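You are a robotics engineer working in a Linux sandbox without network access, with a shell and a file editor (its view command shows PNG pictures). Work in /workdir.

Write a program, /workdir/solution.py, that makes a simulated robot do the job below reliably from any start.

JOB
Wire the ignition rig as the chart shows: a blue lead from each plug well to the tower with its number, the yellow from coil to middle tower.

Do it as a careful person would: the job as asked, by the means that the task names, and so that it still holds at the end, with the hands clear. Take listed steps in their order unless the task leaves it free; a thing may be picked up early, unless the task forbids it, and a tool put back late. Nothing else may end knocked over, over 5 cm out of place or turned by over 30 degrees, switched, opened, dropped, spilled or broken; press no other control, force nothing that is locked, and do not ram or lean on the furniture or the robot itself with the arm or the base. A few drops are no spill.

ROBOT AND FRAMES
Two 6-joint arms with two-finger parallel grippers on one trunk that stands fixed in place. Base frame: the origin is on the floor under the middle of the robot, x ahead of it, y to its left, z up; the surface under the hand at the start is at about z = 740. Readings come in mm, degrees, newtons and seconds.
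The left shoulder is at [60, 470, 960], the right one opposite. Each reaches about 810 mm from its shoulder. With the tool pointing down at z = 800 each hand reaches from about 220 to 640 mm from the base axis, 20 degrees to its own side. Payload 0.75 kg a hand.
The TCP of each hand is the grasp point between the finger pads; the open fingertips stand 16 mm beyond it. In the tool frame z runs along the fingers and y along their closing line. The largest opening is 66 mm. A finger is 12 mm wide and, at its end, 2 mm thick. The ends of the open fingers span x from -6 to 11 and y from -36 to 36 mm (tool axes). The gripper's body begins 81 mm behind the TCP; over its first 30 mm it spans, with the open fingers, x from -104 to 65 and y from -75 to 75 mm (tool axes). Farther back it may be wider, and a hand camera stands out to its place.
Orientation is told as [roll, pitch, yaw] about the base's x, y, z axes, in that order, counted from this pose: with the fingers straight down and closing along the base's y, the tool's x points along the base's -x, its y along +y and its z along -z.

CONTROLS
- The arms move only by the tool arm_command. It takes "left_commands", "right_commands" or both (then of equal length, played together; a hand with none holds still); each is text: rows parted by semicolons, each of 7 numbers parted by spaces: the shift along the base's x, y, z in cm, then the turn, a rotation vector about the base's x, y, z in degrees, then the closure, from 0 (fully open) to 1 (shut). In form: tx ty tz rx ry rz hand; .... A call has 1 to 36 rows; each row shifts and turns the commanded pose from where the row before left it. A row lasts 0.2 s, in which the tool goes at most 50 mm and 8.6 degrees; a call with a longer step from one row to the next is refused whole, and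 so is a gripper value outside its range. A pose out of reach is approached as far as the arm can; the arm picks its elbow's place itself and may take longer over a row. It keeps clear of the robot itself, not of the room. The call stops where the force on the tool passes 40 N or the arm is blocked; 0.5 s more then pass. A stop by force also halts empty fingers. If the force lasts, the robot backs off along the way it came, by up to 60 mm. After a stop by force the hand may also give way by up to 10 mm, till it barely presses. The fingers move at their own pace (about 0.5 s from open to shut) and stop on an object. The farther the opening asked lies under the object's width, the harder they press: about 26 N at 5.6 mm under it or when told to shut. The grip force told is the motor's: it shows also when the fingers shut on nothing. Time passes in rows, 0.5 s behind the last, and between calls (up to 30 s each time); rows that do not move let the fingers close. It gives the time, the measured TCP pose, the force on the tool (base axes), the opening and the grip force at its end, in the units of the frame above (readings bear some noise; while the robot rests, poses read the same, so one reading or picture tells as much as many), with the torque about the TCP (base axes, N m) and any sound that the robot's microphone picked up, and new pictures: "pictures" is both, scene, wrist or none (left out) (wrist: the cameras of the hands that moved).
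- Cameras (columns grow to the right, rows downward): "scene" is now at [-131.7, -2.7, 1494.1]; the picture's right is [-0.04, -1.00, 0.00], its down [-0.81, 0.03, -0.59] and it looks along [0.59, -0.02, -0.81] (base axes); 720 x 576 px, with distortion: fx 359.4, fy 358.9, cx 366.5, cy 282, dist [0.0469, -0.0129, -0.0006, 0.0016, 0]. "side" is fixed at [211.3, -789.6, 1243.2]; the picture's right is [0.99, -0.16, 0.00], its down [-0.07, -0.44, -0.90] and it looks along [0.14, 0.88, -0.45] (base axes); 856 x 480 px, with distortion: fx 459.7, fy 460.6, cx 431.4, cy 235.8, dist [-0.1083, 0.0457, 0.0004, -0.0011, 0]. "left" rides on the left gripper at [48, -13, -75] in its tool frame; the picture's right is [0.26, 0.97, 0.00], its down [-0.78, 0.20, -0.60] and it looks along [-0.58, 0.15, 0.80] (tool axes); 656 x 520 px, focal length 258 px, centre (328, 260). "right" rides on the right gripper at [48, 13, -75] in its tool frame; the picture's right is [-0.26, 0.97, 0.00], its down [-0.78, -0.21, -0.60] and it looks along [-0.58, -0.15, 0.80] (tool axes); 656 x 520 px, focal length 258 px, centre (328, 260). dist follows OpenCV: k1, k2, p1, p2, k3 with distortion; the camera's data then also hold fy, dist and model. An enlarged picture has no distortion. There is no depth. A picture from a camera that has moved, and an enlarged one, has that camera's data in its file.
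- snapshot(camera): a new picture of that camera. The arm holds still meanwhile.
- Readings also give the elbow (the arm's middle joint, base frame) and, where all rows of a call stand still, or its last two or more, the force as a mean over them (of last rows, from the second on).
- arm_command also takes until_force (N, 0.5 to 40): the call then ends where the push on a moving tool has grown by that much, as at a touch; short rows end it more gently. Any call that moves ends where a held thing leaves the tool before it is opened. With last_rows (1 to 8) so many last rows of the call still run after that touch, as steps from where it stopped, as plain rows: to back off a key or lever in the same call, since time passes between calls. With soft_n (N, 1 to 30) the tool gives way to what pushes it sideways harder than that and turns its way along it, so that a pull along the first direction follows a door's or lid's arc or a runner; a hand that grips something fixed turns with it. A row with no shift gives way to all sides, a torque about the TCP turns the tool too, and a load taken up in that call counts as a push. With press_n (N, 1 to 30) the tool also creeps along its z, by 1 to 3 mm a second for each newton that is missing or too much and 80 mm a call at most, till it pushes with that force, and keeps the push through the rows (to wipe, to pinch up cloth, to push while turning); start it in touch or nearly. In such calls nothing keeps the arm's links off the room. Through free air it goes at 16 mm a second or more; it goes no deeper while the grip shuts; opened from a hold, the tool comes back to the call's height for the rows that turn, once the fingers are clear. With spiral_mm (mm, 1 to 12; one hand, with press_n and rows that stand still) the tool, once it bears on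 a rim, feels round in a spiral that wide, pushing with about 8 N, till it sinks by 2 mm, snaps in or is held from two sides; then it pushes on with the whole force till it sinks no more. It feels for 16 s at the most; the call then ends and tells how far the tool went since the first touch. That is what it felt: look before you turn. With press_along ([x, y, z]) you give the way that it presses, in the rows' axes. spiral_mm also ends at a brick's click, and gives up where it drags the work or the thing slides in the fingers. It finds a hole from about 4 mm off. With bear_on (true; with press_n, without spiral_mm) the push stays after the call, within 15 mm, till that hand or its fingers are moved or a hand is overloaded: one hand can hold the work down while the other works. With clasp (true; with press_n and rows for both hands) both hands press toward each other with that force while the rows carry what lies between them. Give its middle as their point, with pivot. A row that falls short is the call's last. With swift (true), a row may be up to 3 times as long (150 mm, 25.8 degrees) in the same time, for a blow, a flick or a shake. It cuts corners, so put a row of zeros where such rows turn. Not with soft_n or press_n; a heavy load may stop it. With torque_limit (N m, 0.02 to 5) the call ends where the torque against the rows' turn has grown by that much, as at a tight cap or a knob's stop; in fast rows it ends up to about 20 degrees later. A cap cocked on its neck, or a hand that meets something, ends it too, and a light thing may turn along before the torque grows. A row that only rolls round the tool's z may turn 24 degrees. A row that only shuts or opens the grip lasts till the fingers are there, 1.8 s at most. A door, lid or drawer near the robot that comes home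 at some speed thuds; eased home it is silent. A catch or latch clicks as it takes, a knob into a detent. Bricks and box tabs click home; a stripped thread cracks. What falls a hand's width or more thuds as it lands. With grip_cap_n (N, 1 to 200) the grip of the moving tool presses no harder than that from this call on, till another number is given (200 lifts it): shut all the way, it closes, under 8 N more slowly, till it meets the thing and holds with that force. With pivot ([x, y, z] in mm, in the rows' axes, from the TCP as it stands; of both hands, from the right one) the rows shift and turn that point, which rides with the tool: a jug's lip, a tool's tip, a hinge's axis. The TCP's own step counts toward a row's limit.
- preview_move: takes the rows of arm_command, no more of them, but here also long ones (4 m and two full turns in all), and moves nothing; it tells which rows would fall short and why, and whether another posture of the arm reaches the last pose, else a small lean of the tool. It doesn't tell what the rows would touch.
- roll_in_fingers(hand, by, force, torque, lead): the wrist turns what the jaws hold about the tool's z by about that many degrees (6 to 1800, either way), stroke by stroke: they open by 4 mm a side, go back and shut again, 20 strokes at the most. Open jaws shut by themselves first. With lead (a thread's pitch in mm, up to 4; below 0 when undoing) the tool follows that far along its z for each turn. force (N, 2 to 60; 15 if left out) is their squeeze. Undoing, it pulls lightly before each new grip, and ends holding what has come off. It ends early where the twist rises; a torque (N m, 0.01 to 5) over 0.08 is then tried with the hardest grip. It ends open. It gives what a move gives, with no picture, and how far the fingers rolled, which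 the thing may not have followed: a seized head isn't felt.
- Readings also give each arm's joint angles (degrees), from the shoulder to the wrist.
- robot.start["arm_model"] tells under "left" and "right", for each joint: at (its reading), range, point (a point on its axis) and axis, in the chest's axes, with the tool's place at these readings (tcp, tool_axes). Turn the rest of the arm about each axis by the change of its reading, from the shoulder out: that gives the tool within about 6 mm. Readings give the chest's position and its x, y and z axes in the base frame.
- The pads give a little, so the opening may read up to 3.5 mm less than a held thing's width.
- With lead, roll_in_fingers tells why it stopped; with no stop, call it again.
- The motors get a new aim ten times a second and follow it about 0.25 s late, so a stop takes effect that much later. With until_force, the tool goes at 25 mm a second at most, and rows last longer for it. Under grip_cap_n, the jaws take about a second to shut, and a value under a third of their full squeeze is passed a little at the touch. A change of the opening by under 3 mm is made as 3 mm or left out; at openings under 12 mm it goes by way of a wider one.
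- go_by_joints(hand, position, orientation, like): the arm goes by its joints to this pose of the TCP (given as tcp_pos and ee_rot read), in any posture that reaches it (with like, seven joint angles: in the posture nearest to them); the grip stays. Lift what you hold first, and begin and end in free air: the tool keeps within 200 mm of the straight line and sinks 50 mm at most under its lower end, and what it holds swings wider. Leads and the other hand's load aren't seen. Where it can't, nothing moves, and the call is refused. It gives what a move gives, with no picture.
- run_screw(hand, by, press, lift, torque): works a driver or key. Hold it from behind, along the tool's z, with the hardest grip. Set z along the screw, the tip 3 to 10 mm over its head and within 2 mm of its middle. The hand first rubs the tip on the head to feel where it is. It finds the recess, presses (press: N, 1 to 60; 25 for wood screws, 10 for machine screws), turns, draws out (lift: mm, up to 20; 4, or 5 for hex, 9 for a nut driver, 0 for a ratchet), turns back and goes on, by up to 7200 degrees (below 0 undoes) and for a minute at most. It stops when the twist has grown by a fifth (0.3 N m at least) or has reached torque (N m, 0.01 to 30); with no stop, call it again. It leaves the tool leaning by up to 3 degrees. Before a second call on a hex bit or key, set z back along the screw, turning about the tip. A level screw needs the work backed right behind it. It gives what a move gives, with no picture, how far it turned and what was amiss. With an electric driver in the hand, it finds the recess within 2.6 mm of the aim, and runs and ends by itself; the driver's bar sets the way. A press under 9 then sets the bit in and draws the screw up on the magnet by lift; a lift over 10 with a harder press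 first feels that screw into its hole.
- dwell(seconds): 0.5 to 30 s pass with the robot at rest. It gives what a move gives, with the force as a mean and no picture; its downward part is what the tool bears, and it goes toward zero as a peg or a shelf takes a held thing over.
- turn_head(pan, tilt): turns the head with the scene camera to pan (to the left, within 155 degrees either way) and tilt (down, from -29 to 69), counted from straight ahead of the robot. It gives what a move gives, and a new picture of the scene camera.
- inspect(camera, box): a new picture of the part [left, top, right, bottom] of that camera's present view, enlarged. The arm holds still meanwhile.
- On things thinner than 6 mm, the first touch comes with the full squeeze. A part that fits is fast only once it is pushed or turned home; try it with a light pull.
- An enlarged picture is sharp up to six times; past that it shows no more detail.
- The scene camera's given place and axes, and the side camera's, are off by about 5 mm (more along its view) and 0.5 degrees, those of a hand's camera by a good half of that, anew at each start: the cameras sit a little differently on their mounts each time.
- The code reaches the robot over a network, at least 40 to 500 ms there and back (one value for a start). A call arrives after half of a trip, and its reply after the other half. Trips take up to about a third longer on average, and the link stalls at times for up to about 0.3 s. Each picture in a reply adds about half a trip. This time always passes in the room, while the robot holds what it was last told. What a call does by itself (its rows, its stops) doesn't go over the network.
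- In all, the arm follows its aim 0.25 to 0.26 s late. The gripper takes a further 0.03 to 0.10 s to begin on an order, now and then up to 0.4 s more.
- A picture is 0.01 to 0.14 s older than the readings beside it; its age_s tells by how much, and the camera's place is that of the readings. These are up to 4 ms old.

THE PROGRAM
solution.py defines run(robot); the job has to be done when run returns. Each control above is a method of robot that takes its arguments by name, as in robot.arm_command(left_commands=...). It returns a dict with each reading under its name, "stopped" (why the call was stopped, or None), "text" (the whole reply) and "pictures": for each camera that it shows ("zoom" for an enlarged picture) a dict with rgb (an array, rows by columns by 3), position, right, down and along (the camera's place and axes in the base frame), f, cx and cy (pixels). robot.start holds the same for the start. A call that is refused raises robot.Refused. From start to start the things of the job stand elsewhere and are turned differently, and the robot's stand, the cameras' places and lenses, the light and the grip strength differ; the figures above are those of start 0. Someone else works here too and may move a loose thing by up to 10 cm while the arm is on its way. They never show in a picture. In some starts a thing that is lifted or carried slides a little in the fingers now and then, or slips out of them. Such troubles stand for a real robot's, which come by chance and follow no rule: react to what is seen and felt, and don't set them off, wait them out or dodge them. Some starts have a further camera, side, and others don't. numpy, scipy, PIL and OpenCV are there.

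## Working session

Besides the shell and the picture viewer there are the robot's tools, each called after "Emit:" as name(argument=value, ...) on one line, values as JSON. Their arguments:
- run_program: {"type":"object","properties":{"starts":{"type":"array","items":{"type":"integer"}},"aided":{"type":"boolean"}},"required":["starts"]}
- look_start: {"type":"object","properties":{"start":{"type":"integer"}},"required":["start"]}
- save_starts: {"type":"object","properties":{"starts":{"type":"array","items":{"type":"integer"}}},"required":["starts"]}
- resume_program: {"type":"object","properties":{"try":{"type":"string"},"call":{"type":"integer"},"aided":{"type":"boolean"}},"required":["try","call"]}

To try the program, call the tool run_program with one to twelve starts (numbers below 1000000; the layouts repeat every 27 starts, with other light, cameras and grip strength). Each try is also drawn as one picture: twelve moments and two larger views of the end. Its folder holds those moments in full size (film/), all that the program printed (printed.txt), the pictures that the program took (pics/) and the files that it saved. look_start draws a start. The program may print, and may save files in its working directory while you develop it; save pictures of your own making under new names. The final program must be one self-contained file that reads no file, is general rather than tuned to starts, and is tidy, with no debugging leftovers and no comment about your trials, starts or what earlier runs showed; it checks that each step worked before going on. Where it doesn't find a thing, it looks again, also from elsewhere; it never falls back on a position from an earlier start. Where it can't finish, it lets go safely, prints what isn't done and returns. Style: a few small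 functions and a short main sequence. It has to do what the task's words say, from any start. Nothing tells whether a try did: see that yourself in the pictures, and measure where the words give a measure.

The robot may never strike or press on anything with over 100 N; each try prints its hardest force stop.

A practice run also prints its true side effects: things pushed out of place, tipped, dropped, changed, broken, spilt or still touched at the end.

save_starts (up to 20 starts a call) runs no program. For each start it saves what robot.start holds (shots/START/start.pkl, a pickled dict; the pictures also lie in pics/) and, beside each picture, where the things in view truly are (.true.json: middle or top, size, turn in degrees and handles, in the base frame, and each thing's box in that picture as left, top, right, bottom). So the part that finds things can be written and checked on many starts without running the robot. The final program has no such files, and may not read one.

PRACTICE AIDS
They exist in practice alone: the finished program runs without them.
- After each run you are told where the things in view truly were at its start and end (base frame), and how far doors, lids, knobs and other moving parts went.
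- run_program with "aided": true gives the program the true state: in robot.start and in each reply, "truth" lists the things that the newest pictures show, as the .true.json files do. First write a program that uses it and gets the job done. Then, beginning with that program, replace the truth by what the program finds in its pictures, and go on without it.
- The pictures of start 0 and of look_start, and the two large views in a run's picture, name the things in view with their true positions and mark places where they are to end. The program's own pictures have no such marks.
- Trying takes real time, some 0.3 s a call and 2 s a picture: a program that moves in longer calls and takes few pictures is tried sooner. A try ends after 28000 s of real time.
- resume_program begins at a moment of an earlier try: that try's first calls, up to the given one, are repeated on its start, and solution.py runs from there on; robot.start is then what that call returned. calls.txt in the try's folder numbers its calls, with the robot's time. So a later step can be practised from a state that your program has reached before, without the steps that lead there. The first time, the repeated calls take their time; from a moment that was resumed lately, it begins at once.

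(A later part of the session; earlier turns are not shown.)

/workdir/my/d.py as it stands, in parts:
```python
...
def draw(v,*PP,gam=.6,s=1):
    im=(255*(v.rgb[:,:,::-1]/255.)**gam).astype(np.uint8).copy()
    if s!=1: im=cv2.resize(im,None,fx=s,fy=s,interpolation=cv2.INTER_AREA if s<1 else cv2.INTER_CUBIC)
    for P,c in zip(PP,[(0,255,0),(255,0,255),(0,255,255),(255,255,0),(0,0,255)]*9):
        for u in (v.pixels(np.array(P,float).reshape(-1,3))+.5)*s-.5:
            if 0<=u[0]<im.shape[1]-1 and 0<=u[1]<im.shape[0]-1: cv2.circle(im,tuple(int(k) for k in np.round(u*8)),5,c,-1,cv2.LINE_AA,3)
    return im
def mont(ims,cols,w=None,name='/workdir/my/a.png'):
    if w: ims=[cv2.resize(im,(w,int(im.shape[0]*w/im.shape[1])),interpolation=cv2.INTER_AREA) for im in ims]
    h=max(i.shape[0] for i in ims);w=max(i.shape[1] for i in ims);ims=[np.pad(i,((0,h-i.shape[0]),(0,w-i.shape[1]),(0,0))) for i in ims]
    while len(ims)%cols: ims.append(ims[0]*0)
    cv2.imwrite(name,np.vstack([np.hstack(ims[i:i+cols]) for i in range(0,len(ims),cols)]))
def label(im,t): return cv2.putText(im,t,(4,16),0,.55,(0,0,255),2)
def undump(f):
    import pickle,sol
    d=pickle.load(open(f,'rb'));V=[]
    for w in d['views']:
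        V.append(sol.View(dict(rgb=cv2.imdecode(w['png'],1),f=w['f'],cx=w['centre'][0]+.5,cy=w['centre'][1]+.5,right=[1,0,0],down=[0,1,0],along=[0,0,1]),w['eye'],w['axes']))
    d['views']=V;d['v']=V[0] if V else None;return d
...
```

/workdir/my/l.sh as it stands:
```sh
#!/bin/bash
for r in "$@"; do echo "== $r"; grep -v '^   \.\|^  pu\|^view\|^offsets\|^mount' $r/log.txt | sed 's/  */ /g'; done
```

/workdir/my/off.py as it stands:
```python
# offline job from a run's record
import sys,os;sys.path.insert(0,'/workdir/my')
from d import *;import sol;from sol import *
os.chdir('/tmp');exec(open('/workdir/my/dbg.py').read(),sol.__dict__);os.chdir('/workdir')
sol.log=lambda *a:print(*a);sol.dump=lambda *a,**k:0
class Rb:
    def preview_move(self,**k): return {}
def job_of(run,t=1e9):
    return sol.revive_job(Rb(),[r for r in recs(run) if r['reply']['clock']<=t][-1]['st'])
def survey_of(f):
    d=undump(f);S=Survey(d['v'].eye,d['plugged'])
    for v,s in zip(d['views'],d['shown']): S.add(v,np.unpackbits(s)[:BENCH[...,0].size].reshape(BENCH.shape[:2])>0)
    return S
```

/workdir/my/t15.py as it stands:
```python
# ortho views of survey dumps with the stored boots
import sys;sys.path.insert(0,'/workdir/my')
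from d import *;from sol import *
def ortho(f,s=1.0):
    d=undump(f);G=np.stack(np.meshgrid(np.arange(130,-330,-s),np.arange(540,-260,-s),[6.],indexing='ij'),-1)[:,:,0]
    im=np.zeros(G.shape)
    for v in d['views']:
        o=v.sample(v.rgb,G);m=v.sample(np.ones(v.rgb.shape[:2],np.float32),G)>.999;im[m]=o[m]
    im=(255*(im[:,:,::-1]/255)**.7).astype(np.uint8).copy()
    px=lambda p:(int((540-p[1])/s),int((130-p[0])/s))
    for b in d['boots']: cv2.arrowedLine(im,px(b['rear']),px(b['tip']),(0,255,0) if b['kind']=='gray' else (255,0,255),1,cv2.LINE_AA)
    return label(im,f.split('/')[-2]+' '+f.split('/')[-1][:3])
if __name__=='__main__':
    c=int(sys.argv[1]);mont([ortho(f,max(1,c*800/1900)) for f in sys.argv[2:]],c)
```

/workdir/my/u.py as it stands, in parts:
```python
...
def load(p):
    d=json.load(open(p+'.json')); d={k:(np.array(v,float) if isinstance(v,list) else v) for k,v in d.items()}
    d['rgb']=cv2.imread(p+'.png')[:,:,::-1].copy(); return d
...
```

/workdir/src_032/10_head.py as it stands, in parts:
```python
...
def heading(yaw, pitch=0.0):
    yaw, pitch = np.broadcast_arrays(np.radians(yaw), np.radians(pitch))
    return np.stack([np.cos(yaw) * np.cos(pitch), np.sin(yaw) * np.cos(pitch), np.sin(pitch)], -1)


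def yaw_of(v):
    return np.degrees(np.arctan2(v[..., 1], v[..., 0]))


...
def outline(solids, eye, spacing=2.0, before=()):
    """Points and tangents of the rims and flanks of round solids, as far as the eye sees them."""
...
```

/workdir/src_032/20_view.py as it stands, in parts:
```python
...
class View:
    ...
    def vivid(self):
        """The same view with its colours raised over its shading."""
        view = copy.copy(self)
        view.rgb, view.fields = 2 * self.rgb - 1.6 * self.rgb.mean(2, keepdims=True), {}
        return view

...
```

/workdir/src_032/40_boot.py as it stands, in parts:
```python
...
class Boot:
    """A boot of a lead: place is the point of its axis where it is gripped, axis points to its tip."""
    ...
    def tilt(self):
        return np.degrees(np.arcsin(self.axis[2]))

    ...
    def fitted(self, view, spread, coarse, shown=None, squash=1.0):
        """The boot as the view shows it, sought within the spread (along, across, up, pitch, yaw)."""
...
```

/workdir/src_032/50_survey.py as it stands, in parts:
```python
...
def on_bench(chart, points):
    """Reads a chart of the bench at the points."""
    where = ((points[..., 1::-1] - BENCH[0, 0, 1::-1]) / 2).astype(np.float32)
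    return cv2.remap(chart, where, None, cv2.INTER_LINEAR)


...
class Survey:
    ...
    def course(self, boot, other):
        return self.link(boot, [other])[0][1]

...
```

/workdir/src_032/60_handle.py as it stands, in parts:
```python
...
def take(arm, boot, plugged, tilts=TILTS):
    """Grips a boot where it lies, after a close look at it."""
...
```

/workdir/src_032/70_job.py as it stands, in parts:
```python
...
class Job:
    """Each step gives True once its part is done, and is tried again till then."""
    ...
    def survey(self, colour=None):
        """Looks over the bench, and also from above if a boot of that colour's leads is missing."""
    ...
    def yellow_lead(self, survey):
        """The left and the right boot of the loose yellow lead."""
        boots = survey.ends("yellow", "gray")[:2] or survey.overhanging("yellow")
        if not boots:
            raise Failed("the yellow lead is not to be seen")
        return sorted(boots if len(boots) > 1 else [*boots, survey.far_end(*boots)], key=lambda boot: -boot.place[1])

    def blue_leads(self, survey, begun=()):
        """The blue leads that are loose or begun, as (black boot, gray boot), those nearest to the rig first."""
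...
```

```bash
cd /workdir && my/l.sh runs/032_start25 | cut -c1-260 | head -60; python3 my/t15.py 2 $(ls runs/032_start25/*survey.pkl | head -6)
```

```text
== runs/032_start25
head [ 504.5 -119. 740.8] [ 0. 0. -0.3] 0.45
survey 11 2 yg(-66,-151)-89 bg(-107,-135)-95 bg(-203,-119)-88 bb(-217,370)90 bb(-178,340)90 bb(-54,352)83 yg(-85,177)104 bb(-270,361)92 bg(-155,-149)-86 bg(-251,-128)-87 bg(-255,182)74 bg(-191,95)-53
doubts [[16.1, 2.2, 11.3, 6.6, 50.6, 44.0], [8.3, 9.8, 2.1, 12.5, 57.0, 50.9], [3.4, 16.8, 12.5, 26.6, 56.6, 48.7], [24.7, 5.1, 15.7, 2.5, 52.6, 42.5]]
covers 0.41
survey 12 2 yg(-65,-151)-89 bg(-107,-135)-95 bb(-217,370)90 bg(-203,-119)-88 bb(-178,340)91 bb(-54,352)83 yg(-85,177)104 bb(-270,361)91 bg(-156,-149)-87 bg(-251,-128)-86 bg(-255,182)73 bg(-191,92)-54
doubts [[16.1, -1.8, 11.0, 6.6, 49.9, 43.6], [7.4, 9.6, -1.8, 12.4, 57.1, 50.5], [-0.4, 16.6, 12.5, 26.4, 56.5, 47.5], [24.6, 5.0, 15.7, -1.6, 52.6, 41.8]]
take 13 left black [-56.1 349.9 10.1] off [-1.9 -2.2 1.7] yaw 85 pitch 1 q 0.41 [0.27, 0.34, -0.9]
held [ 3.2 0.6 10.7] 11.50
take 14 right gray [-110.2 -134.9 10. ] off [-2.3 0.7 1.7] yaw -97 pitch 1 q 0.40 [-0.04, -0.35, -0.93]
held [ 3.1 0.6 10. ] 10.10
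sight 15 tower 2 held [ 3.4 -0.6 9.9] tilt 21 dtip [ 0.4 -0.8 0.1] 0.38 socket [-0.2 -0.7 -0.8] 0.26 gap 15.40
SNAP 14 [15.5 -0.3 -0.6] [15.9 -0.5 -0.5]
sight 16 well 2 held [ 3.5 0.8 10.8] tilt 21 dtip [0.4 0.9 0.2] 0.41 socket [ 1.1 0.8 -0.8] 0.20 gap 17.10
SNAP 14 [24.3 0.2 -0.7] [25.6 0.1 -0.7]
check 2
survey 17 2 yg(-73,-89)-64 bb(-217,370)91 bb(-178,340)91 bg(-203,-120)-88 bb(-270,361)91 yg(-229,201)124 bg(-156,-149)-86 bg(-255,178)75 bg(-251,-128)-87 bg(-191,92)-56
doubts [[-0.9, 10.4, 51.5, 7.7, 44.8], [9.0, -1.4, 63.7, 14.7, 50.6], [5.2, 15.8, 51.7, -1.8, 41.8]]
take 18 left black [-178.9 339.1 9.3] off [-0.3 -1.4 0.8] yaw 92 pitch 1 q 0.44 [-0.01, 0.36, -0.93]
held [1.6 0.3 9.6] 11.50
take 19 right gray [-157.6 -148.5 10.5] off [-1.6 1.1 2.1] yaw -87 pitch 1 q 0.42 [0.02, -0.36, -0.93]
held [2.5 0.9 9.5] 10.10
sight 20 tower 4 held [ 2.5 -0.6 10.3] tilt 20 dtip [ 0.1 -0.6 1.1] 0.38 socket [ 0.1 -0.7 -0.6] 0.28 gap 15.40
SNAP 14 [15.7 -0.5 -0.3] [16. -0.4 -0.6]
sight 21 well 4 held [2.1 0.8 8.8] tilt 20 dtip [ 0.6 1. -0.5] 0.38 socket [ 0.9 0.8 -1.3] 0.18 gap 17.50
SNAP 17 [26.6 0.5 -1.7] [26.8 0.2 -1.6]
check 4
survey 22 2 yg(-207,140)133 bb(-217,370)90 bg(-203,-120)-87 yg(-15,-119)-58 bb(-270,361)92 bg(-251,-128)-87 bg(-255,182)72
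take 23 right gray [-201.8 148.6 6.9] off [ 5.8 7.6 -1.7] yaw 108 pitch -23 q 0.19 None
TROUBLE a boot doesn't lie where it seemed to
survey 24 2 yg(-207,141)132 bb(-217,370)91 bg(-203,-120)-88 yg(-14,-120)-56 bb(-270,361)91 bg(-251,-128)-86 bg(-255,182)72
take 25 right gray [-200.3 150.5 8.5] off [ 7.5 9.5 -0.1] yaw 104 pitch -13 q 0.18 None
TROUBLE a boot doesn't lie where it seemed to
survey 26 2 yg(-207,141)133 bb(-217,370)91 bg(-203,-120)-88 yg(-15,-118)-58 bb(-270,361)92 bg(-251,-128)-87 bg(-255,182)72
TROUBLE a boot lies out of reach
survey 27 2 yg(-207,140)133 bb(-217,370)90 bg(-203,-120)-87 yg(-15,-118)-59 bb(-270,361)92 bg(-251,-128)-87 bg(-255,182)72
TROUBLE a boot lies out of reach
survey 28 2 yg(-207,141)133 bg(-203,-120)-87 bb(-217,370)90 yg(-15,-118)-59 bb(-270,361)92 bg(-251,-128)-86 bg(-255,182)72
TROUBLE a boot lies out of reach
survey 29 2 yg(-207,141)132 bb(-217,370)90 bg(-203,-120)-87 yg(-13,-120)-56 bb(-270,361)92 bg(-251,-128)-87 bg(-255,182)72
TROUBLE a boot lies out of reach
survey 30 2 yg(-207,141)133 bg(-203,-120)-88 bb(-217,370)90 yg(-15,-118)-58 bb(-270,361)92 bg(-251,-128)-87 bg(-255,182)72
TROUBLE a boot lies out of reach
survey 31 2 yg(-207,141)133 bb(-217,370)90 bg(-203,-120)-87 yg(-13,-120)-56 bb(-270,361)91 bg(-251,-128)-86 bg(-255,182)72
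TROUBLE a boot lies out of reach
survey 32 2 yg(-207,141)133 bb(-217,370)90 bg(-203,-120)-88 yg(-15,-118)-59 bb(-270,361)91 bg(-251,-128)-87 bg(-255,182)72
TROUBLE a boot lies out of reach
survey 33 2 yg(-207,141)132 bg(-203,-120)-87 bb(-217,370)91 yg(-15,-118)-58 bb(-270,361)91 bg(-251,-128)-87 bg(-255,182)72
TROUBLE a boot lies out of reach
survey 34 2 yg(-207,141)133 bb(-217,370)90 bg(-203,-120)-88 yg(-15,-118)-58 bb(-270,361)92 bg(-252,-128)-86 bg(-255,182)72
TROUBLE a boot lies out of reach
survey 35 2 yg(-207,140)133 bg(-203,-120)-88 bb(-217,370)90 yg(-14,-120)-56 bb(-270,361)91 bg(-251,-128)-87 bg(-255,182)72
TROUBLE a boot lies out of reach
survey 36 2 yg(-207,141)133 bg(-203,-120)-88 bb(-217,370)90 yg(-15,-119)-59 bb(-270,361)91 bg(-251,-128)-87 bg(-255,182)72
TROUBLE a boot lies out of reach
survey 37 2 yg(-207,140)133 bb(-217,370)90 bg(-203,-120)-88 yg(-15,-118)-58 bb(-270,361)91 bg(-252,-128)-86 bg(-255,182)72
TROUBLE a boot lies out of reach
survey 38 2 yg(-207,140)133 bb(-217,370)90 bg(-203,-120)-87 yg(-15,-118)-59 bb(-270,361)91 bg(-251,-128)-87 bg(-255,182)71 bg(-257,138)79
TROUBLE a boot lies out of reach
survey 39 2 yg(-207,141)133 bg(-203,-120)-87 bb(-217,370)90 yg(-15,-118)-58 bb(-270,361)92 bg(-251,-128)-87 bg(-255,182)71
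```

View /workdir/my/a.png

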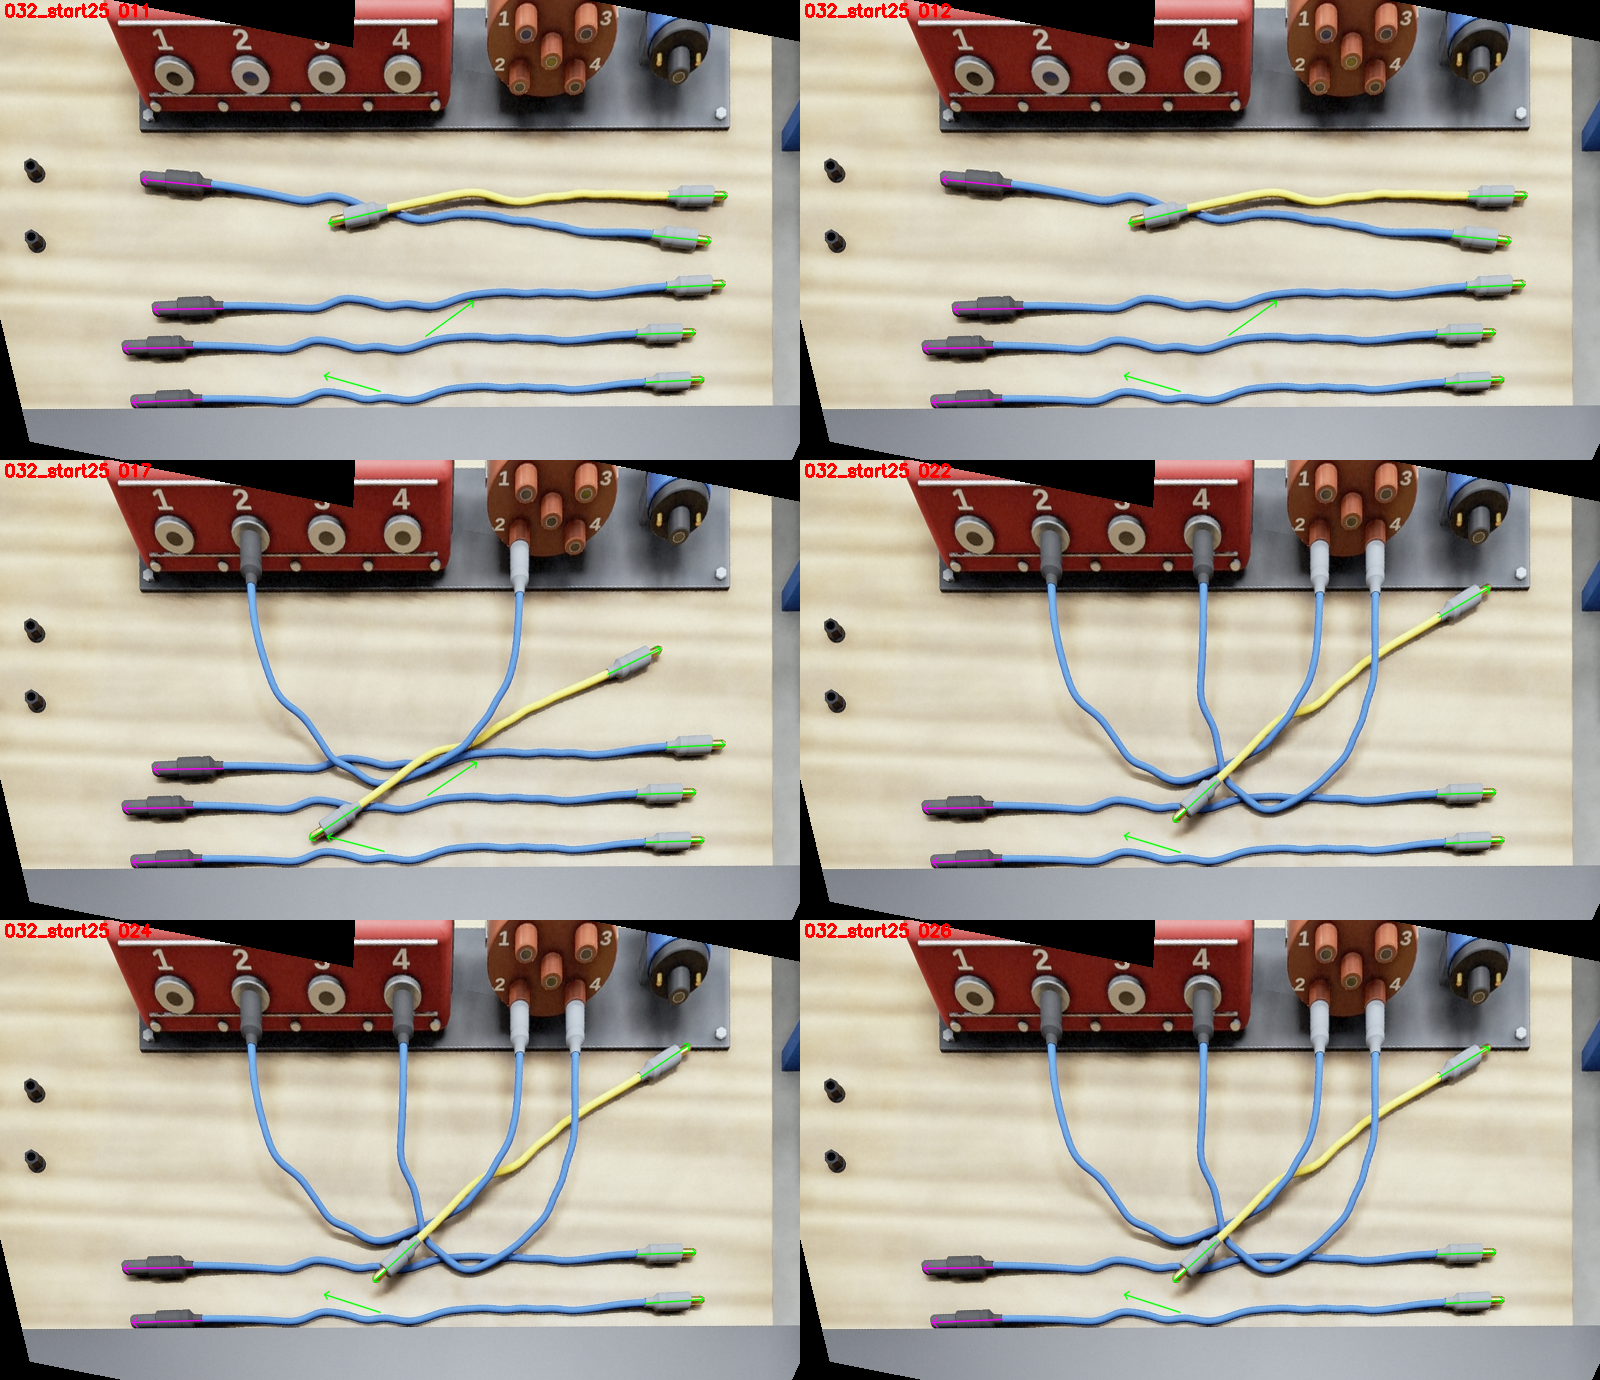

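```bash
cd /workdir && cat > my/t30.py <<'E'
import sys,glob,re;sys.path.insert(0,'/workdir/my')
from off import *
from multiprocessing import Pool
sol.log=lambda *a:0
def fine(c,n=6): return np.vstack([np.linspace(a,b,n,endpoint=False) for a,b in itertools.pairwise(c)])
def f(run):
    fs=sorted(glob.glob(run+'/*survey.pkl'))
    if not fs: return None
    try:
        S=survey_of(fs[0])
        if S.plugged: return None
        J=Job.__new__(Job);J.plugged=set();J.couples=[]
        l,r=J.yellow_lead(S);B=J.blue_leads(S)
        Yc=fine(np.vstack([l.tip,l.place,S.course(l,r),r.place,r.tip]))
        out=[]
        for b in B:
            c0=S.course(*b);c=fine(c0)
            d=np.linalg.norm((c[:,None]-Yc)[...,:2],axis=-1).min(1)
            near=d<6
            bl=on_bench(cv2.dilate(S.charts['blue'],np.ones((3,3))),c[None])[0]
            bl0=on_bench(S.charts['blue'],c[None])[0]
            y0=on_bench(S.charts['yellow'],c0[None]).max();y=on_bench(S.charts['yellow'],c[None]).max()
            out.append('d%3.0f y0 %.2f y %.2f b %.2f %.2f'%(d.min(),y0,y,bl0[near].min() if near.any() else 1,bl[near].min() if near.any() else 1) if d.min()<12 or y>.2 else '%-32s'%('d%3.0f'%d.min()))
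        n=int(re.findall(r'start(\d+)',run)[0])
        return (n%27,run,' | '.join(out))
    except Exception as e: return (99,run,repr(e))
runs=[r for r in glob.glob('runs/*') if int(r[5:8])>=22]
with Pool(8) as p: R=[r for r in p.map(f,runs) if r]
for r in sorted(R): print('%2d %-18s %s'%(r[0],r[1][5:],r[2]))
E
nproc; time python3 my/t30.py
```

```text
2
 0 023_start27        d 34                             | d 10 y0 0.00 y 0.00 b 1.00 1.00 | d 34                             | d101                            
 1 022_start1         d  0 y0 1.00 y 1.00 b 0.00 0.00 | d  1 y0 0.00 y 0.00 b 1.00 1.00 | d100                             | d167                            
 1 024_start28        d  1 y0 0.76 y 1.00 b 0.00 0.00 | d  0 y0 0.00 y 0.00 b 1.00 1.00 | d 94                             | d164                            
 1 027_start28        d  1 y0 0.98 y 1.00 b 0.00 0.00 | d  1 y0 0.00 y 0.00 b 1.00 1.00 | d 98                             | d168                            
 1 027_start55        d  1 y0 1.00 y 1.00 b 0.00 0.00 | d  1 y0 0.00 y 0.00 b 1.00 1.00 | d101                             | d166                            
 1 027_start82        d  1 y0 1.00 y 1.00 b 0.00 0.00 | d  1 y0 0.00 y 0.00 b 1.00 1.00 | d101                             | d166                            
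 1 030_start109       d  1 y0 1.00 y 1.00 b 0.00 0.00 | d  1 y0 0.00 y 0.00 b 1.00 1.00 | d101                             | d167                            
 2 024_start29        d 34                             | d 71                             | d118                             | d177                            
 2 026_start56        d 35                             | d 72                             | d120                             | d178                            
 3 024_start57        d 65                             | d115                             | d161                             | d214                            
 3 026_start84        d 61                             | d114                             | d157                             | d215                            
 4 023_start31        d 37                             | d109                             | d155                             | d156                            
 5 022_start5         d  0 y0 1.00 y 1.00 b 0.00 0.00 | d 28                             | d 64                             | d132                            
 5 024_start32        d  1 y0 1.00 y 1.00 b 0.00 0.00 | d 28                             | d 64                             | d133                            
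 6 022_start6         d  1 y0 0.00 y 0.00 b 0.99 1.00 | d 29                             | d 66                             | d120                            
 6 024_start33        d  0 y0 0.00 y 0.00 b 1.00 1.00 | d 29                             | d 66                             | d120                            
 7 023_start34        d  1 y0 0.00 y 0.00 b 1.00 1.00 | d 17                             | d 65                             | d114                            
 8 024_start35        d  1 y0 0.82 y 1.00 b 0.00 0.00 | d 10 y0 0.00 y 0.00 b 1.00 1.00 | d103                             | d149                            
 8 027_start35        d  1 y0 0.01 y 1.00 b 0.00 0.00 | d 12                             | d104                             | d150                            
 9 023_start36        d 57                             | d104                             | d147                             | d201                            
 9 026_start63        d 56                             | d104                             | d147                             | d201                            
10 024_start37        d 72                             | d118                             | d156                             | d193                            
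10 026_start64        d 76                             | d121                             | d158                             | d193                            
11 024_start38        d 49                             | d 97                             | d136                             | d166                            
11 026_start65        d 51                             | d 94                             | d135                             | d166                            
11 027_start65        d 51                             | d 96                             | d134                             | d165                            
12 023_start39        d 26                             | d128                             | d164                             | d217                            
12 026_start66        d 23                             | d126                             | d164                             | d217                            
12 027_start66        d 24                             | d124                             | d163                             | d216                            
13 022_start13        d  9 y0 0.00 y 0.00 b 1.00 1.00 | d 20                             | d138                             | d196                            
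13 023_start40        d  9 y0 0.00 y 0.00 b 1.00 1.00 | d 21                             | d137                             | d194                            
14 028_start14        d 46                             | d 39                             | d137                             | d197                            
14 030_start41        d 47                             | d 41                             | d138                             | d196                            
14 030_start68        d 46                             | d 39                             | d137                             | d195                            
15 028_start15        d 47                             | d 91                             | d101                             | d126                            
15 030_start42        d 47                             | d 92                             | d104                             | d126                            
15 030_start69        d 46                             | d 91                             | d103                             | d128                            
16 028_start16        d 15                             | d 97                             | d127                             | d179                            
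17 028_start17        d  7 y0 0.00 y 0.00 b 1.00 1.00 | d 80                             | d 85                             | d137                            
17 030_start44        d  6 y0 0.00 y 0.00 b 1.00 1.00 | d 80                             | d 86                             | d137                            
17 030_start71        d  6 y0 0.00 y 0.00 b 0.73 1.00 | d 79                             | d 86                             | d139                            
17 032_start98        d  6 y0 0.00 y 0.00 b 1.00 1.00 | d 79                             | d 86                             | d138                            
18 028_start18        d  1 y0 1.00 y 1.00 b 0.00 0.00 | d 88                             | d137                             | d172                            
19 028_start19        d 49                             | d124                             | d169                             | d220                            
20 032_start20        d  6 y0 0.00 y 0.00 b 1.00 1.00 | d 47                             | d119                             | d173                            
21 032_start21        d  0 y0 1.00 y 1.00 b 0.00 0.00 | d 58                             | d101                             | d153                            
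22 032_start22        d 23                             | d104                             | d146                             | d193                            
23 032_start23        d 31                             | d 97                             | d138                             | d173                            
24 032_start24        d 43                             | d118                             | d159                             | d201                            
25 032_start25        d  1 y0 1.00 y 1.00 b 0.00 0.00 | d 80                             | d117                             | d170                            
26 032_start26        d 54                             | d102                             | d138                             | d205                            
real	3m23.009s
user	6m28.743s
sys	0m5.214s
```

```bash
cd /workdir && cat my/t19.py; cat my/d.py; python3 my/t19.py 2 runs/032_start25/023_take.pkl runs/032_start25/025_take.pkl
```

```text
# take dumps: guess (magenta) and fit (green)
import sys;sys.path.insert(0,'/workdir/my')
from d import *;from sol import *
ims=[]
for f in sys.argv[2:]:
    d=undump(f);v=d['v'];B=[Boot(b['kind'],b['place'],b['axis']) for b in (d['b'],d.get('b0',d['b']))]
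    ims.append(label(draw(v,*[outline([b.solid],v.eye,3)[0] for b in B]),f[5:]+' %.2f'%d['b']['quality']))
c=int(sys.argv[1]);mont(ims,c,min(656,1900//c))
import numpy as np,cv2
np.set_printoptions(precision=1,suppress=True,linewidth=200)
def draw(v,*PP,gam=.6,s=1):
    im=(255*(v.rgb[:,:,::-1]/255.)**gam).astype(np.uint8).copy()
    if s!=1: im=cv2.resize(im,None,fx=s,fy=s,interpolation=cv2.INTER_AREA if s<1 else cv2.INTER_CUBIC)
    for P,c in zip(PP,[(0,255,0),(255,0,255),(0,255,255),(255,255,0),(0,0,255)]*9):
        for u in (v.pixels(np.array(P,float).reshape(-1,3))+.5)*s-.5:
            if 0<=u[0]<im.shape[1]-1 and 0<=u[1]<im.shape[0]-1: cv2.circle(im,tuple(int(k) for k in np.round(u*8)),5,c,-1,cv2.LINE_AA,3)
    return im
def mont(ims,cols,w=None,name='/workdir/my/a.png'):
    if w: ims=[cv2.resize(im,(w,int(im.shape[0]*w/im.shape[1])),interpolation=cv2.INTER_AREA) for im in ims]
    h=max(i.shape[0] for i in ims);w=max(i.shape[1] for i in ims);ims=[np.pad(i,((0,h-i.shape[0]),(0,w-i.shape[1]),(0,0))) for i in ims]
    while len(ims)%cols: ims.append(ims[0]*0)
    cv2.imwrite(name,np.vstack([np.hstack(ims[i:i+cols]) for i in range(0,len(ims),cols)]))
def label(im,t): return cv2.putText(im,t,(4,16),0,.55,(0,0,255),2)
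def undump(f):
    import pickle,sol
    d=pickle.load(open(f,'rb'));V=[]
    for w in d['views']:
        V.append(sol.View(dict(rgb=cv2.imdecode(w['png'],1),f=w['f'],cx=w['centre'][0]+.5,cy=w['centre'][1]+.5,right=[1,0,0],down=[0,1,0],along=[0,0,1]),w['eye'],w['axes']))
    d['views']=V;d['v']=V[0] if V else None;return d
def recs(run):
    import pickle
    f=open(run+'/rec.pkl','rb');out=[]
    while True:
        try: out.append(pickle.load(f))
        except EOFError: return out
```

View /workdir/my/a.png

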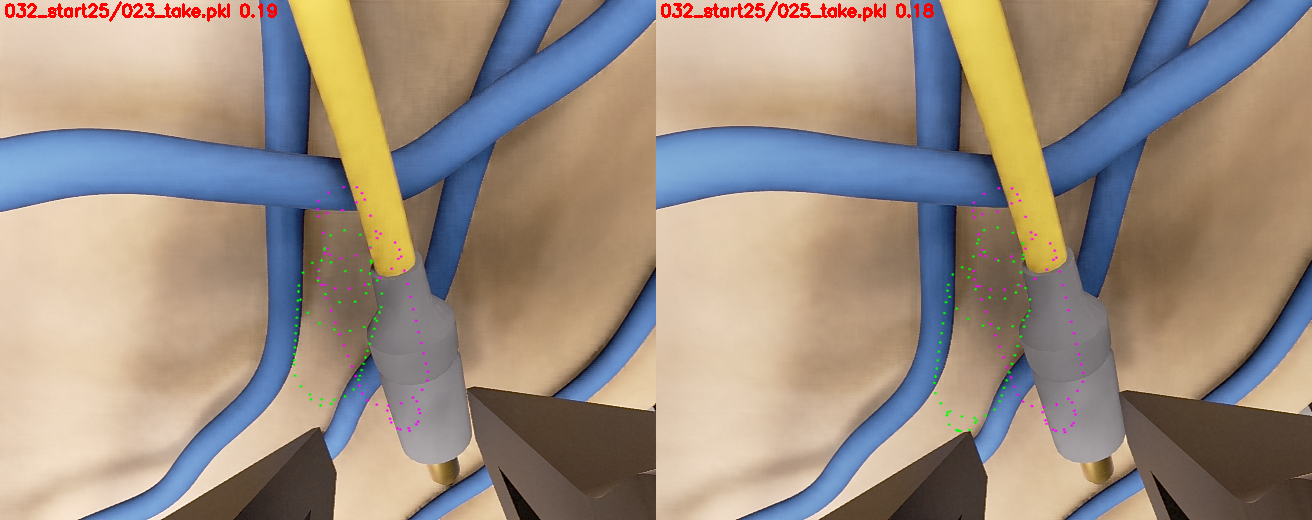

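```bash
cd /workdir && cat > my/t31.py <<'E'
import sys,glob,time;sys.path.insert(0,'/workdir/my')
from d import *;from sol import *
import pickle
fs=[f for f in sorted(glob.glob('runs/0[23]*/*take.pkl')) if int(f[5:8])>=24]
low=[]
qs=[]
for f in fs:
    d=pickle.load(open(f,'rb'))
    if 'b0' not in d: continue
    qs.append(d['b']['quality'])
    if d['b']['quality']<.3: low.append(f)
print(len(qs),np.histogram(qs,np.arange(0,.6,.03))[0],len(low))
ims=[];seenr={}
for f in low:
    r=f.split('/')[1];seenr[r]=seenr.get(r,0)+1
    if seenr[r]>3: continue
    d=undump(f);v=d['v'];view=v.vivid();b=d['b0'];boot=Boot(b['kind'],b['place'],b['axis'])
    t=time.time()
    G=[Boot(boot.kind,boot.place+h*np.array([-.6,0,1]),heading(yaw_of(boot.axis),p)) for h in (8,20) for p in (-22,0,22)]
    s=max((g.fitted(view,[6,6,5,8,8],10).fitted(view,[2,1,2,4,2],2) for g in G),key=lambda b:b.quality)
    print(f,'%.2f -> %.2f'%(d['b']['quality'],s.quality),s.place-boot.place,'%.0f'%s.tilt(),'%.1fs'%(time.time()-t))
    ims.append(label(draw(v,outline([s.solid],v.eye,3)[0],outline([boot.solid],v.eye,3)[0]),f[5:22]+' %.2f'%s.quality))
mont(ims,5,380)
E
python3 my/t31.py
```

```text
480 [  0   0   0   4  13   7   1   5   3   4   3  22  91 168  90  69   0   0   0] 37
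runs/024_start35/027_take.pkl 0.12 -> 0.15 [-1.8 -8.4 17.3] -14 1.1s
runs/024_start35/029_take.pkl 0.11 -> 0.16 [ -4.6 -23.1   3.6] -39 1.0s
runs/024_start35/045_take.pkl 0.14 -> 0.14 [-13.8  -6.6   5.6] -22 1.0s
runs/027_start28/012_take.pkl 0.28 -> 0.28 [-0.7  1.8  7.8] -27 1.1s
runs/027_start55/012_take.pkl 0.27 -> 0.27 [-1.6  0.5  4. ] -21 1.1s
runs/027_start55/040_take.pkl 0.27 -> 0.28 [-3.1  1.6  1.9] -26 1.0s
runs/027_start65/045_take.pkl 0.21 -> 0.27 [ 2.3 -6.   6.4] -48 1.0s
runs/027_start65/048_take.pkl 0.22 -> 0.27 [ -0.7 -14.3  -7. ] -35 1.0s
runs/027_start65/054_take.pkl 0.26 -> 0.26 [-2.   1.3  1.7] -0 1.0s
runs/027_start66/054_take.pkl 0.22 -> 0.25 [-21.6   2.7  22.5] -46 0.9s
runs/027_start82/012_take.pkl 0.27 -> 0.27 [-2.4 -1.5  3.7] -0 1.0s
runs/027_start82/037_take.pkl 0.29 -> 0.29 [-2.3 -0.6  1.9] -0 1.1s
runs/031_start17/019_take.pkl 0.21 -> 0.19 [-7.   5.  30.6] -24 1.3s
runs/031_start17/021_take.pkl 0.15 -> 0.18 [-9.7 -6.3 21. ] -45 1.4s
runs/031_start17/025_take.pkl 0.25 -> 0.19 [-12.8  16.3   7.4] -28 1.3s
runs/032_start25/023_take.pkl 0.19 -> 0.37 [-9.4 -0.9 15.9] -0 1.2s
runs/032_start25/025_take.pkl 0.18 -> 0.35 [-8.4 -1.4 16.1] -0 1.2s
```

View /workdir/my/a.png

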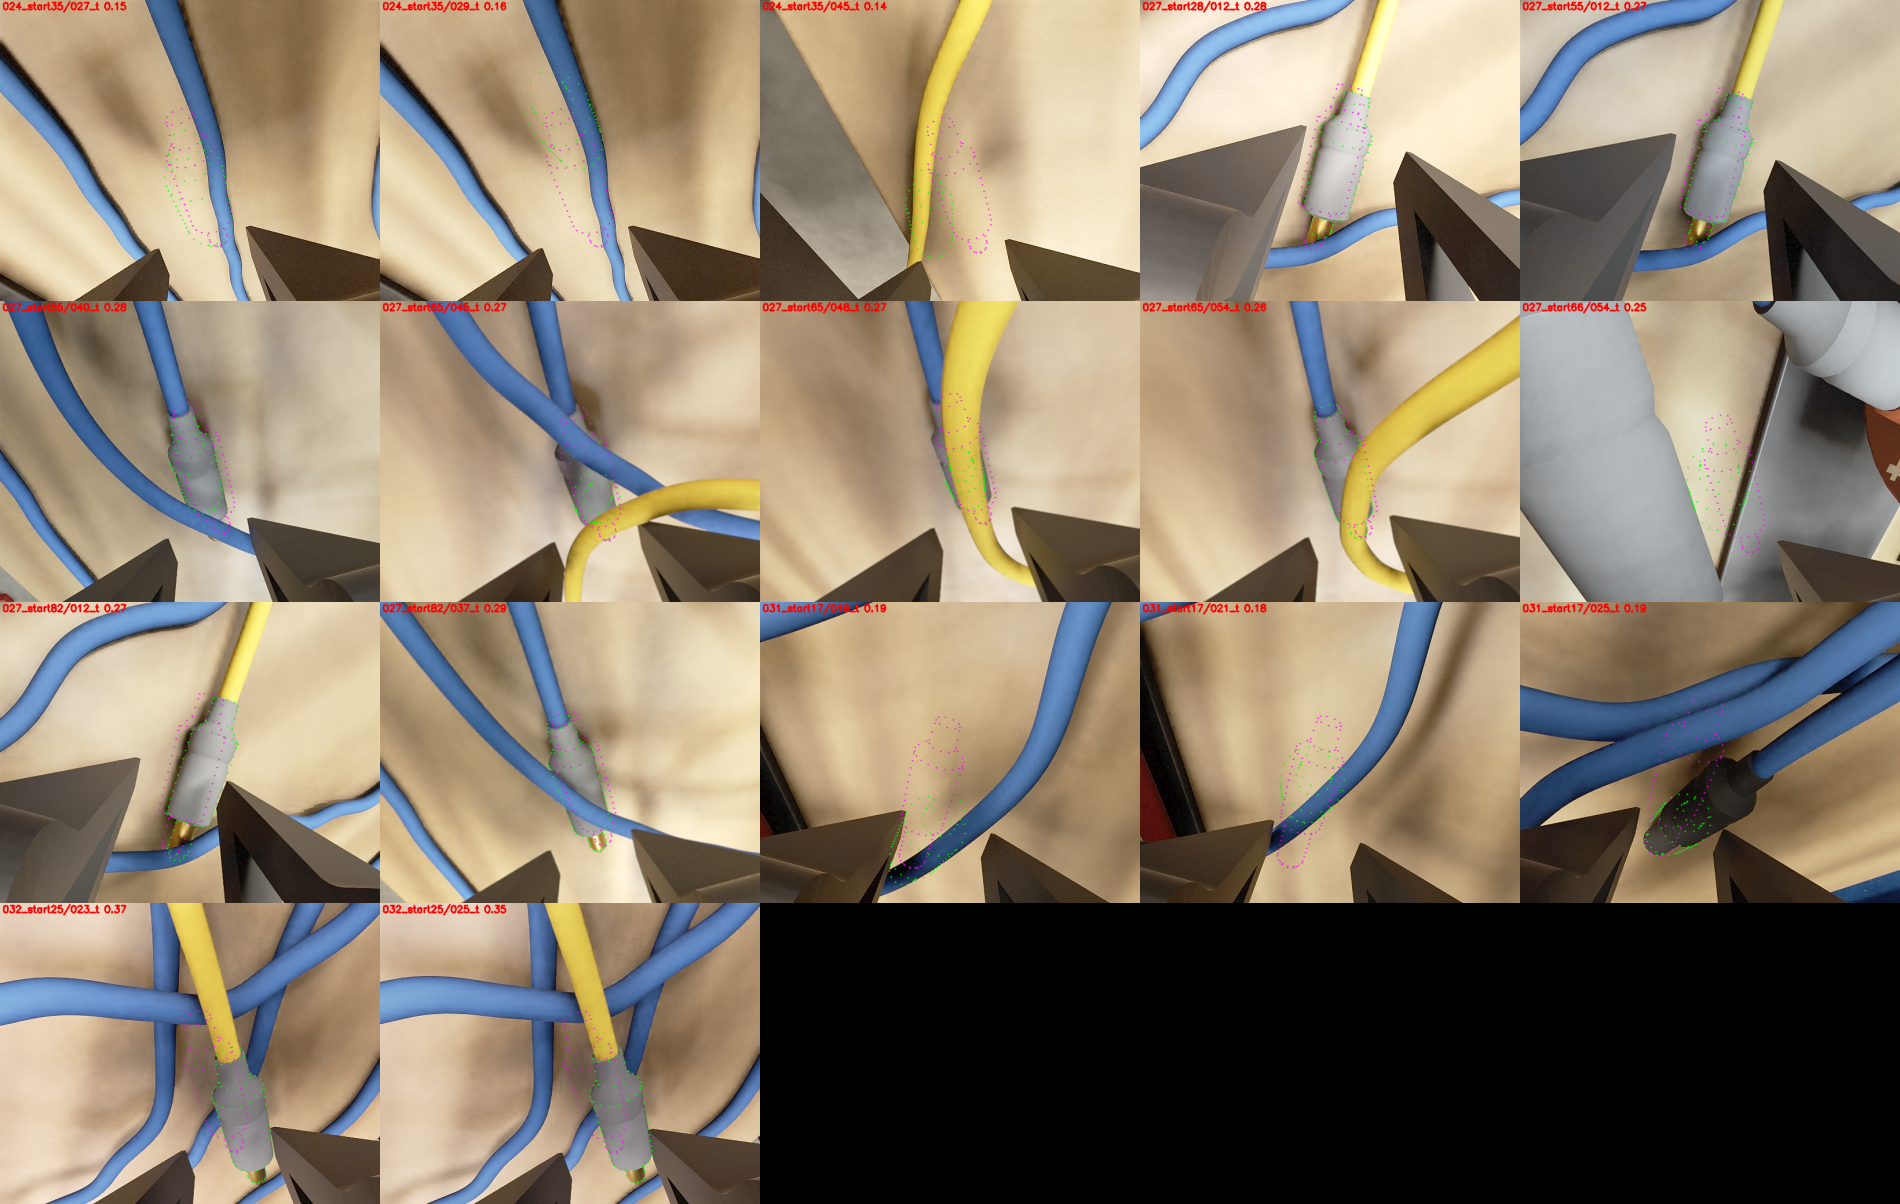

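```bash
cd /workdir && grep -n -B22 -A14 'EVENT 605.1' runs/032_start21/log.txt | sed 's/  */ /g' | cut -c1-230; for s in 23 24; do grep -B5 -A3 'EVENT' runs/032_start$s/log.txt | sed 's/  */ /g' | cut -c1-250 | head -24; done
```

```text
441- . 577.9 l [-30.2 138.3 74.3] lag [-1.7 0.6 0.1 -1.4 -0.8 0.5] F [-18.4 12.3 2.2] gap 17.60 
442- push 8 [15.8 0.6 0.7] [0.2 2.1] [ 0.1 0.4 -0.1] [-18.4 12.3 2.2]
443- . 580.3 l [-29.5 137.4 72.8] lag [-1.9 0.6 -0.3 -1.3 -0.2 0.4] F [-12.2 3.7 2.4] gap 17.60 
444- push 8 [16.5 -0.3 -0.7] [-0.7 0.6] [-0.1 0.3 -0.1] [-12.2 3.7 2.4]
445- . 582.8 l [-28.2 137. 72.7] lag [-2.5 0.5 -0.2 -1.6 -0.4 0.5] F [-18.4 8. -0.4] gap 17.60 
446- push 11 [17.8 -0.7 -0.8] [-1.1 0.4] [-0.1 0.2 -0.2] [-18.4 8. -0.4]
447- . 585.3 l [-27.5 137.1 71.4] lag [-2.5 0.4 -0.2 -1.8 -0.6 0.7] F [-19.8 11.8 3.1] gap 17.60 
448- push 11 [18.4 -0.8 -2.1] [-1. -0.8] [ 0.1 0.4 -0.3] [-19.8 11.8 3.1]
449- . 587.7 l [-27.3 136.9 71.1] lag [-3.2 0.3 -0.2 -2. -0.8 0.4] F [-24.6 11.7 4.7] gap 17.60 
450- push 14 [18.7 -0.8 -2.6] [-1.1 -1.2] [ 0.1 0.5 -0.1] [-24.6 11.7 4.7]
451- . 590.4 l [-26.5 136.8 71.3] lag [-3.8 0.3 -0.4 -2.2 -0.8 0.4] F [-22.9 7.2 3.3] gap 17.60 
452- push 17 [19.4 -0.9 -2.2] [-1.2 -0.9] [ 0.1 0.2 -0.2] [-22.9 7.2 3.3]
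453- . 593.0 l [-25.2 136.3 71.6] lag [-4.5 0.1 -0.2 -2.2 -1. 0.2] F [-22.1 6.7 7.2] gap 17.60 
454- push 20 [20.8 -1.4 -1.7] [-1.8 -0.7] [ 0.1 0.1 -0.1] [-22.1 6.7 7.2]
455- . 595.4 l [-24.2 136.7 71.6] lag [-4.5 0.3 -0.6 -2.2 -0.8 0.3] F [-21.7 6.4 3.3] gap 17.60 
456- push 20 [21.9 -1. -1.6] [-1.3 -0.6] [ 0.2 -0. -0.3] [-21.7 6.4 3.3]
457- . 597.9 l [-22.5 136.6 71.7] lag [-4.5 0.1 -0.3 -2.1 -0.8 0.4] F [-25.6 9.4 8.2] gap 17.60 
458- push 20 [23.5 -1.2 -1.5] [-1.4 -0.6] [ 0.2 -0.2 -0.4] [-25.6 9.4 8.2]
459- . 600.4 l [-21.3 136.6 71.3] lag [-4.4 0.1 -0.2 -2.4 -1. 0.4] F [-22. 5. 5.1] gap 17.60 
460- push 20 [24.7 -1.1 -2.1] [-1.4 -0.9] [ 0.1 0.2 -0.2] [-22. 5. 5.1]
461- . 602.9 l [-19.6 136.8 71.6] lag [-4.4 0.1 -0.3 -2.3 -0.9 0.6] F [-24.4 8.6 8.7] gap 17.60 {'heard': 'snap'}
462- push 20 [26.4 -1.1 -1.7] [-1.2 -0.7] [ 0.2 -0.1 -0.4] [-24.4 8.6 8.7]
463:EVENT 605.1 {'stopped': 'stopped in row 8 (left hand): the force on the tool passed its limit at 40 N (the readings are from after the stop); the commanded pose is now the 
464- . 605.1 l [-19.6 136.8 72. ] lag [0. 0. 0. 0. 0. 0.] F [-7.7 9.2 5.4] gap 17.60 {'stopped': 'stopped in row 8 (left hand): the force on the tool passed its limit at 40 N (the readings are from after the stop); the commanded p
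465-SNAP 20 [26.4 -1.1 -1.7] [26.3 -1. -1.6]
466- . 606.2 l [-19.8 137. 72.3] lag [-0.2 -0. -0.4 0.1 0.4 0. ] F [-5. 5.3 -3.6] gap 17.60 
467- . 607.4 l [-19. 137.5 72.4] lag [-0.1 -0. -0.4 -0. 0.3 -0.1] F [-3.2 4.9 -0.3] gap 27.60 
468- . 609.2 l [-27.4 148.4 109.4] lag [ 0.1 -2.2 1.6 -0. -0.5 -0. ] F [ 6.5 -8.6 -2.4] gap 27.60 
469- . 610.6 l [-26.5 147.7 174.1] lag [ 0.1 -1.8 0.7 0.1 -0.5 -0.1] F [-0.7 0.6 -2.9] gap 27.60 
470- . 613.9 l [-164. 634.7 281.5] lag [ 0.5 -0.7 4.4 -1.3 -3.2 0.3] F [ 4.7 -1.4 0.6] gap 27.60 
471-check 4
472-survey 38 2 bb(-253,438)91 bb(-203,385)88 yg(-101,-166)-88 bg(-191,-104)-87 bg(-239,-50)-88 yg(-104,163)91
473- . 623.5 r [-103. -167.3 167.6] lag [ 0.4 -0.2 -0.3 -0.5 -0.2 0.6] F [-4.5 -2.1 0.3] gap 26.40 
474- . 625.1 r [-102.9 -167.3 75.2] lag [ 0.1 0.1 0.6 0. -0.4 -0.3] F [ 0.5 -0.1 2.8] gap 26.40 
475- . 626.3 r [-102. -166.7 59.5] lag [ 0.1 0.9 0.5 -0. -0.4 0.1] F [1.5 0.7 2.4] gap 26.40 
476-take 39 right gray [-106.2 -165.8 10.4] off [-4.6 0.7 2.1] yaw -89 pitch 2 q 0.40 [0.0, -0.38, -0.92]
477- . 628.5 r [-105.5 -164.4 47.3] lag [0.2 1. 0.3 0. 0.1 0.1] F [0.6 0.4 1.4] gap 26.40 
 . 716.1 r [-237.9 -153.5 25.1] lag [0.2 1.2 0.1 0.3 0.2 0.2] F [-0.2 -0.3 2.1] gap 26.50 
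 . 716.9 r [-238.2 -153.8 21. ] lag [0.2 1.1 0.3 0.2 0.1 0.4] F [1.2 1.5 2. ] gap 26.50 
 . 718.0 r [-238.1 -153.6 20.8] lag [0.2 1.1 0.3 0.2 0.2 0.4] F [-0.5 1.5 1.9] gap 17.60 
 . 719.0 r [-238.1 -153.8 20.5] lag [0.2 1. 0.4 0.2 0.2 0.4] F [0.9 0. 2.3] gap 10.00 
held [ 2. -0.6 11.5] 10.00
EVENT 720.0 {'right hand out of reach, approached as far as the arm can': "row 1 (row 1: the arm would meet the robot's body; short by 4.0 mm and 0.0 degrees)"}
 . 720.0 l [-247.7 329.7 23.2] lag [0. 0. 0. 0. 0. 0.] F [ 0. -1.9 -2.9] gap 11.40 {'right hand out of reach, approached as far as the arm can': "row 1 (row 1: the arm would meet the robot's body; short by 4.0 mm and 0.0 degrees)"}
 . 720.0 r [-240.3 -154.6 21.3] lag [0. 0. 0. 0. 0. 0.] F [-0.3 0.9 -2. ] gap 10.00 {'right hand out of reach, approached as far as the arm can': "row 1 (row 1: the arm would meet the robot's body; short by 4.0 mm and 0.0 degrees)"}
TROUBLE a hand was stopped on its way
 . 683.1 r [-229.1 -134.8 77.4] lag [ 0. 0.7 -0. 0.4 -0.4 -0.3] F [0.5 1.9 1.4] gap 27.40 
 . 684.0 r [-225.8 -131. 59.3] lag [ 0.3 0.9 0.5 0.2 -0.1 -0.2] F [1.8 0.2 1.5] gap 27.40 
take 40 right gray [-243.6 -131.1 8.3] off [-2.7 -0.3 -0.2] yaw -84 pitch 1 q 0.39 [-0.03, -0.48, -0.88]
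 . 686.9 r [-240.7 -126.2 47.5] lag [ 0.3 1.4 -0.1 -0. 0.2 0.6] F [-2. -3.7 2. ] gap 27.40 
 . 687.6 r [-242.7 -127.3 36.6] lag [ 0.2 1.6 0.8 0.1 -0.7 0.7] F [-0. -0.2 1.6] gap 27.40 
EVENT 688.5 {'right hand out of reach, approached as far as the arm can': "row 1 (row 1: the arm would meet the robot's body; short by 8.0 mm and 1.0 degrees)"}
 . 688.5 r [-243. -127.3 36.2] lag [0. 0. 0. 0. 0. 0.] F [1.5 0.9 2.2] gap 27.40 {'right hand out of reach, approached as far as the arm can': "row 1 (row 1: the arm would meet the robot's body; short by 8.0 mm and 1.0 degrees)"}
 . 689.5 r [-242.6 -127.3 35.7] lag [-0. -0.1 -0. 0.2 0.1 -0.2] F [0.9 1.2 1.7] gap 18.20 
EVENT 690.3 {'right hand out of reach, approached as far as the arm can': "row 1 (row 1: the arm would meet the robot's body; short by 18.0 mm and 1.0 degrees)"}
 . 690.3 r [-242.6 -127.3 35.7] lag [0. 0. 0. 0. 0. 0.] F [ 0.3 -0.4 0.9] gap 18.20 {'right hand out of reach, approached as far as the arm can': "row 1 (row 1: the arm would meet the robot's body; short by 18.0 mm and 1.0 degrees)"}
 . 691.1 r [-242.6 -127.3 35.7] lag [0. 0. 0. 0. 0. 0.] F [ 0.3 -0.1 0.7] gap 0.00 
held [10. 1. 25.7] 0.00
```

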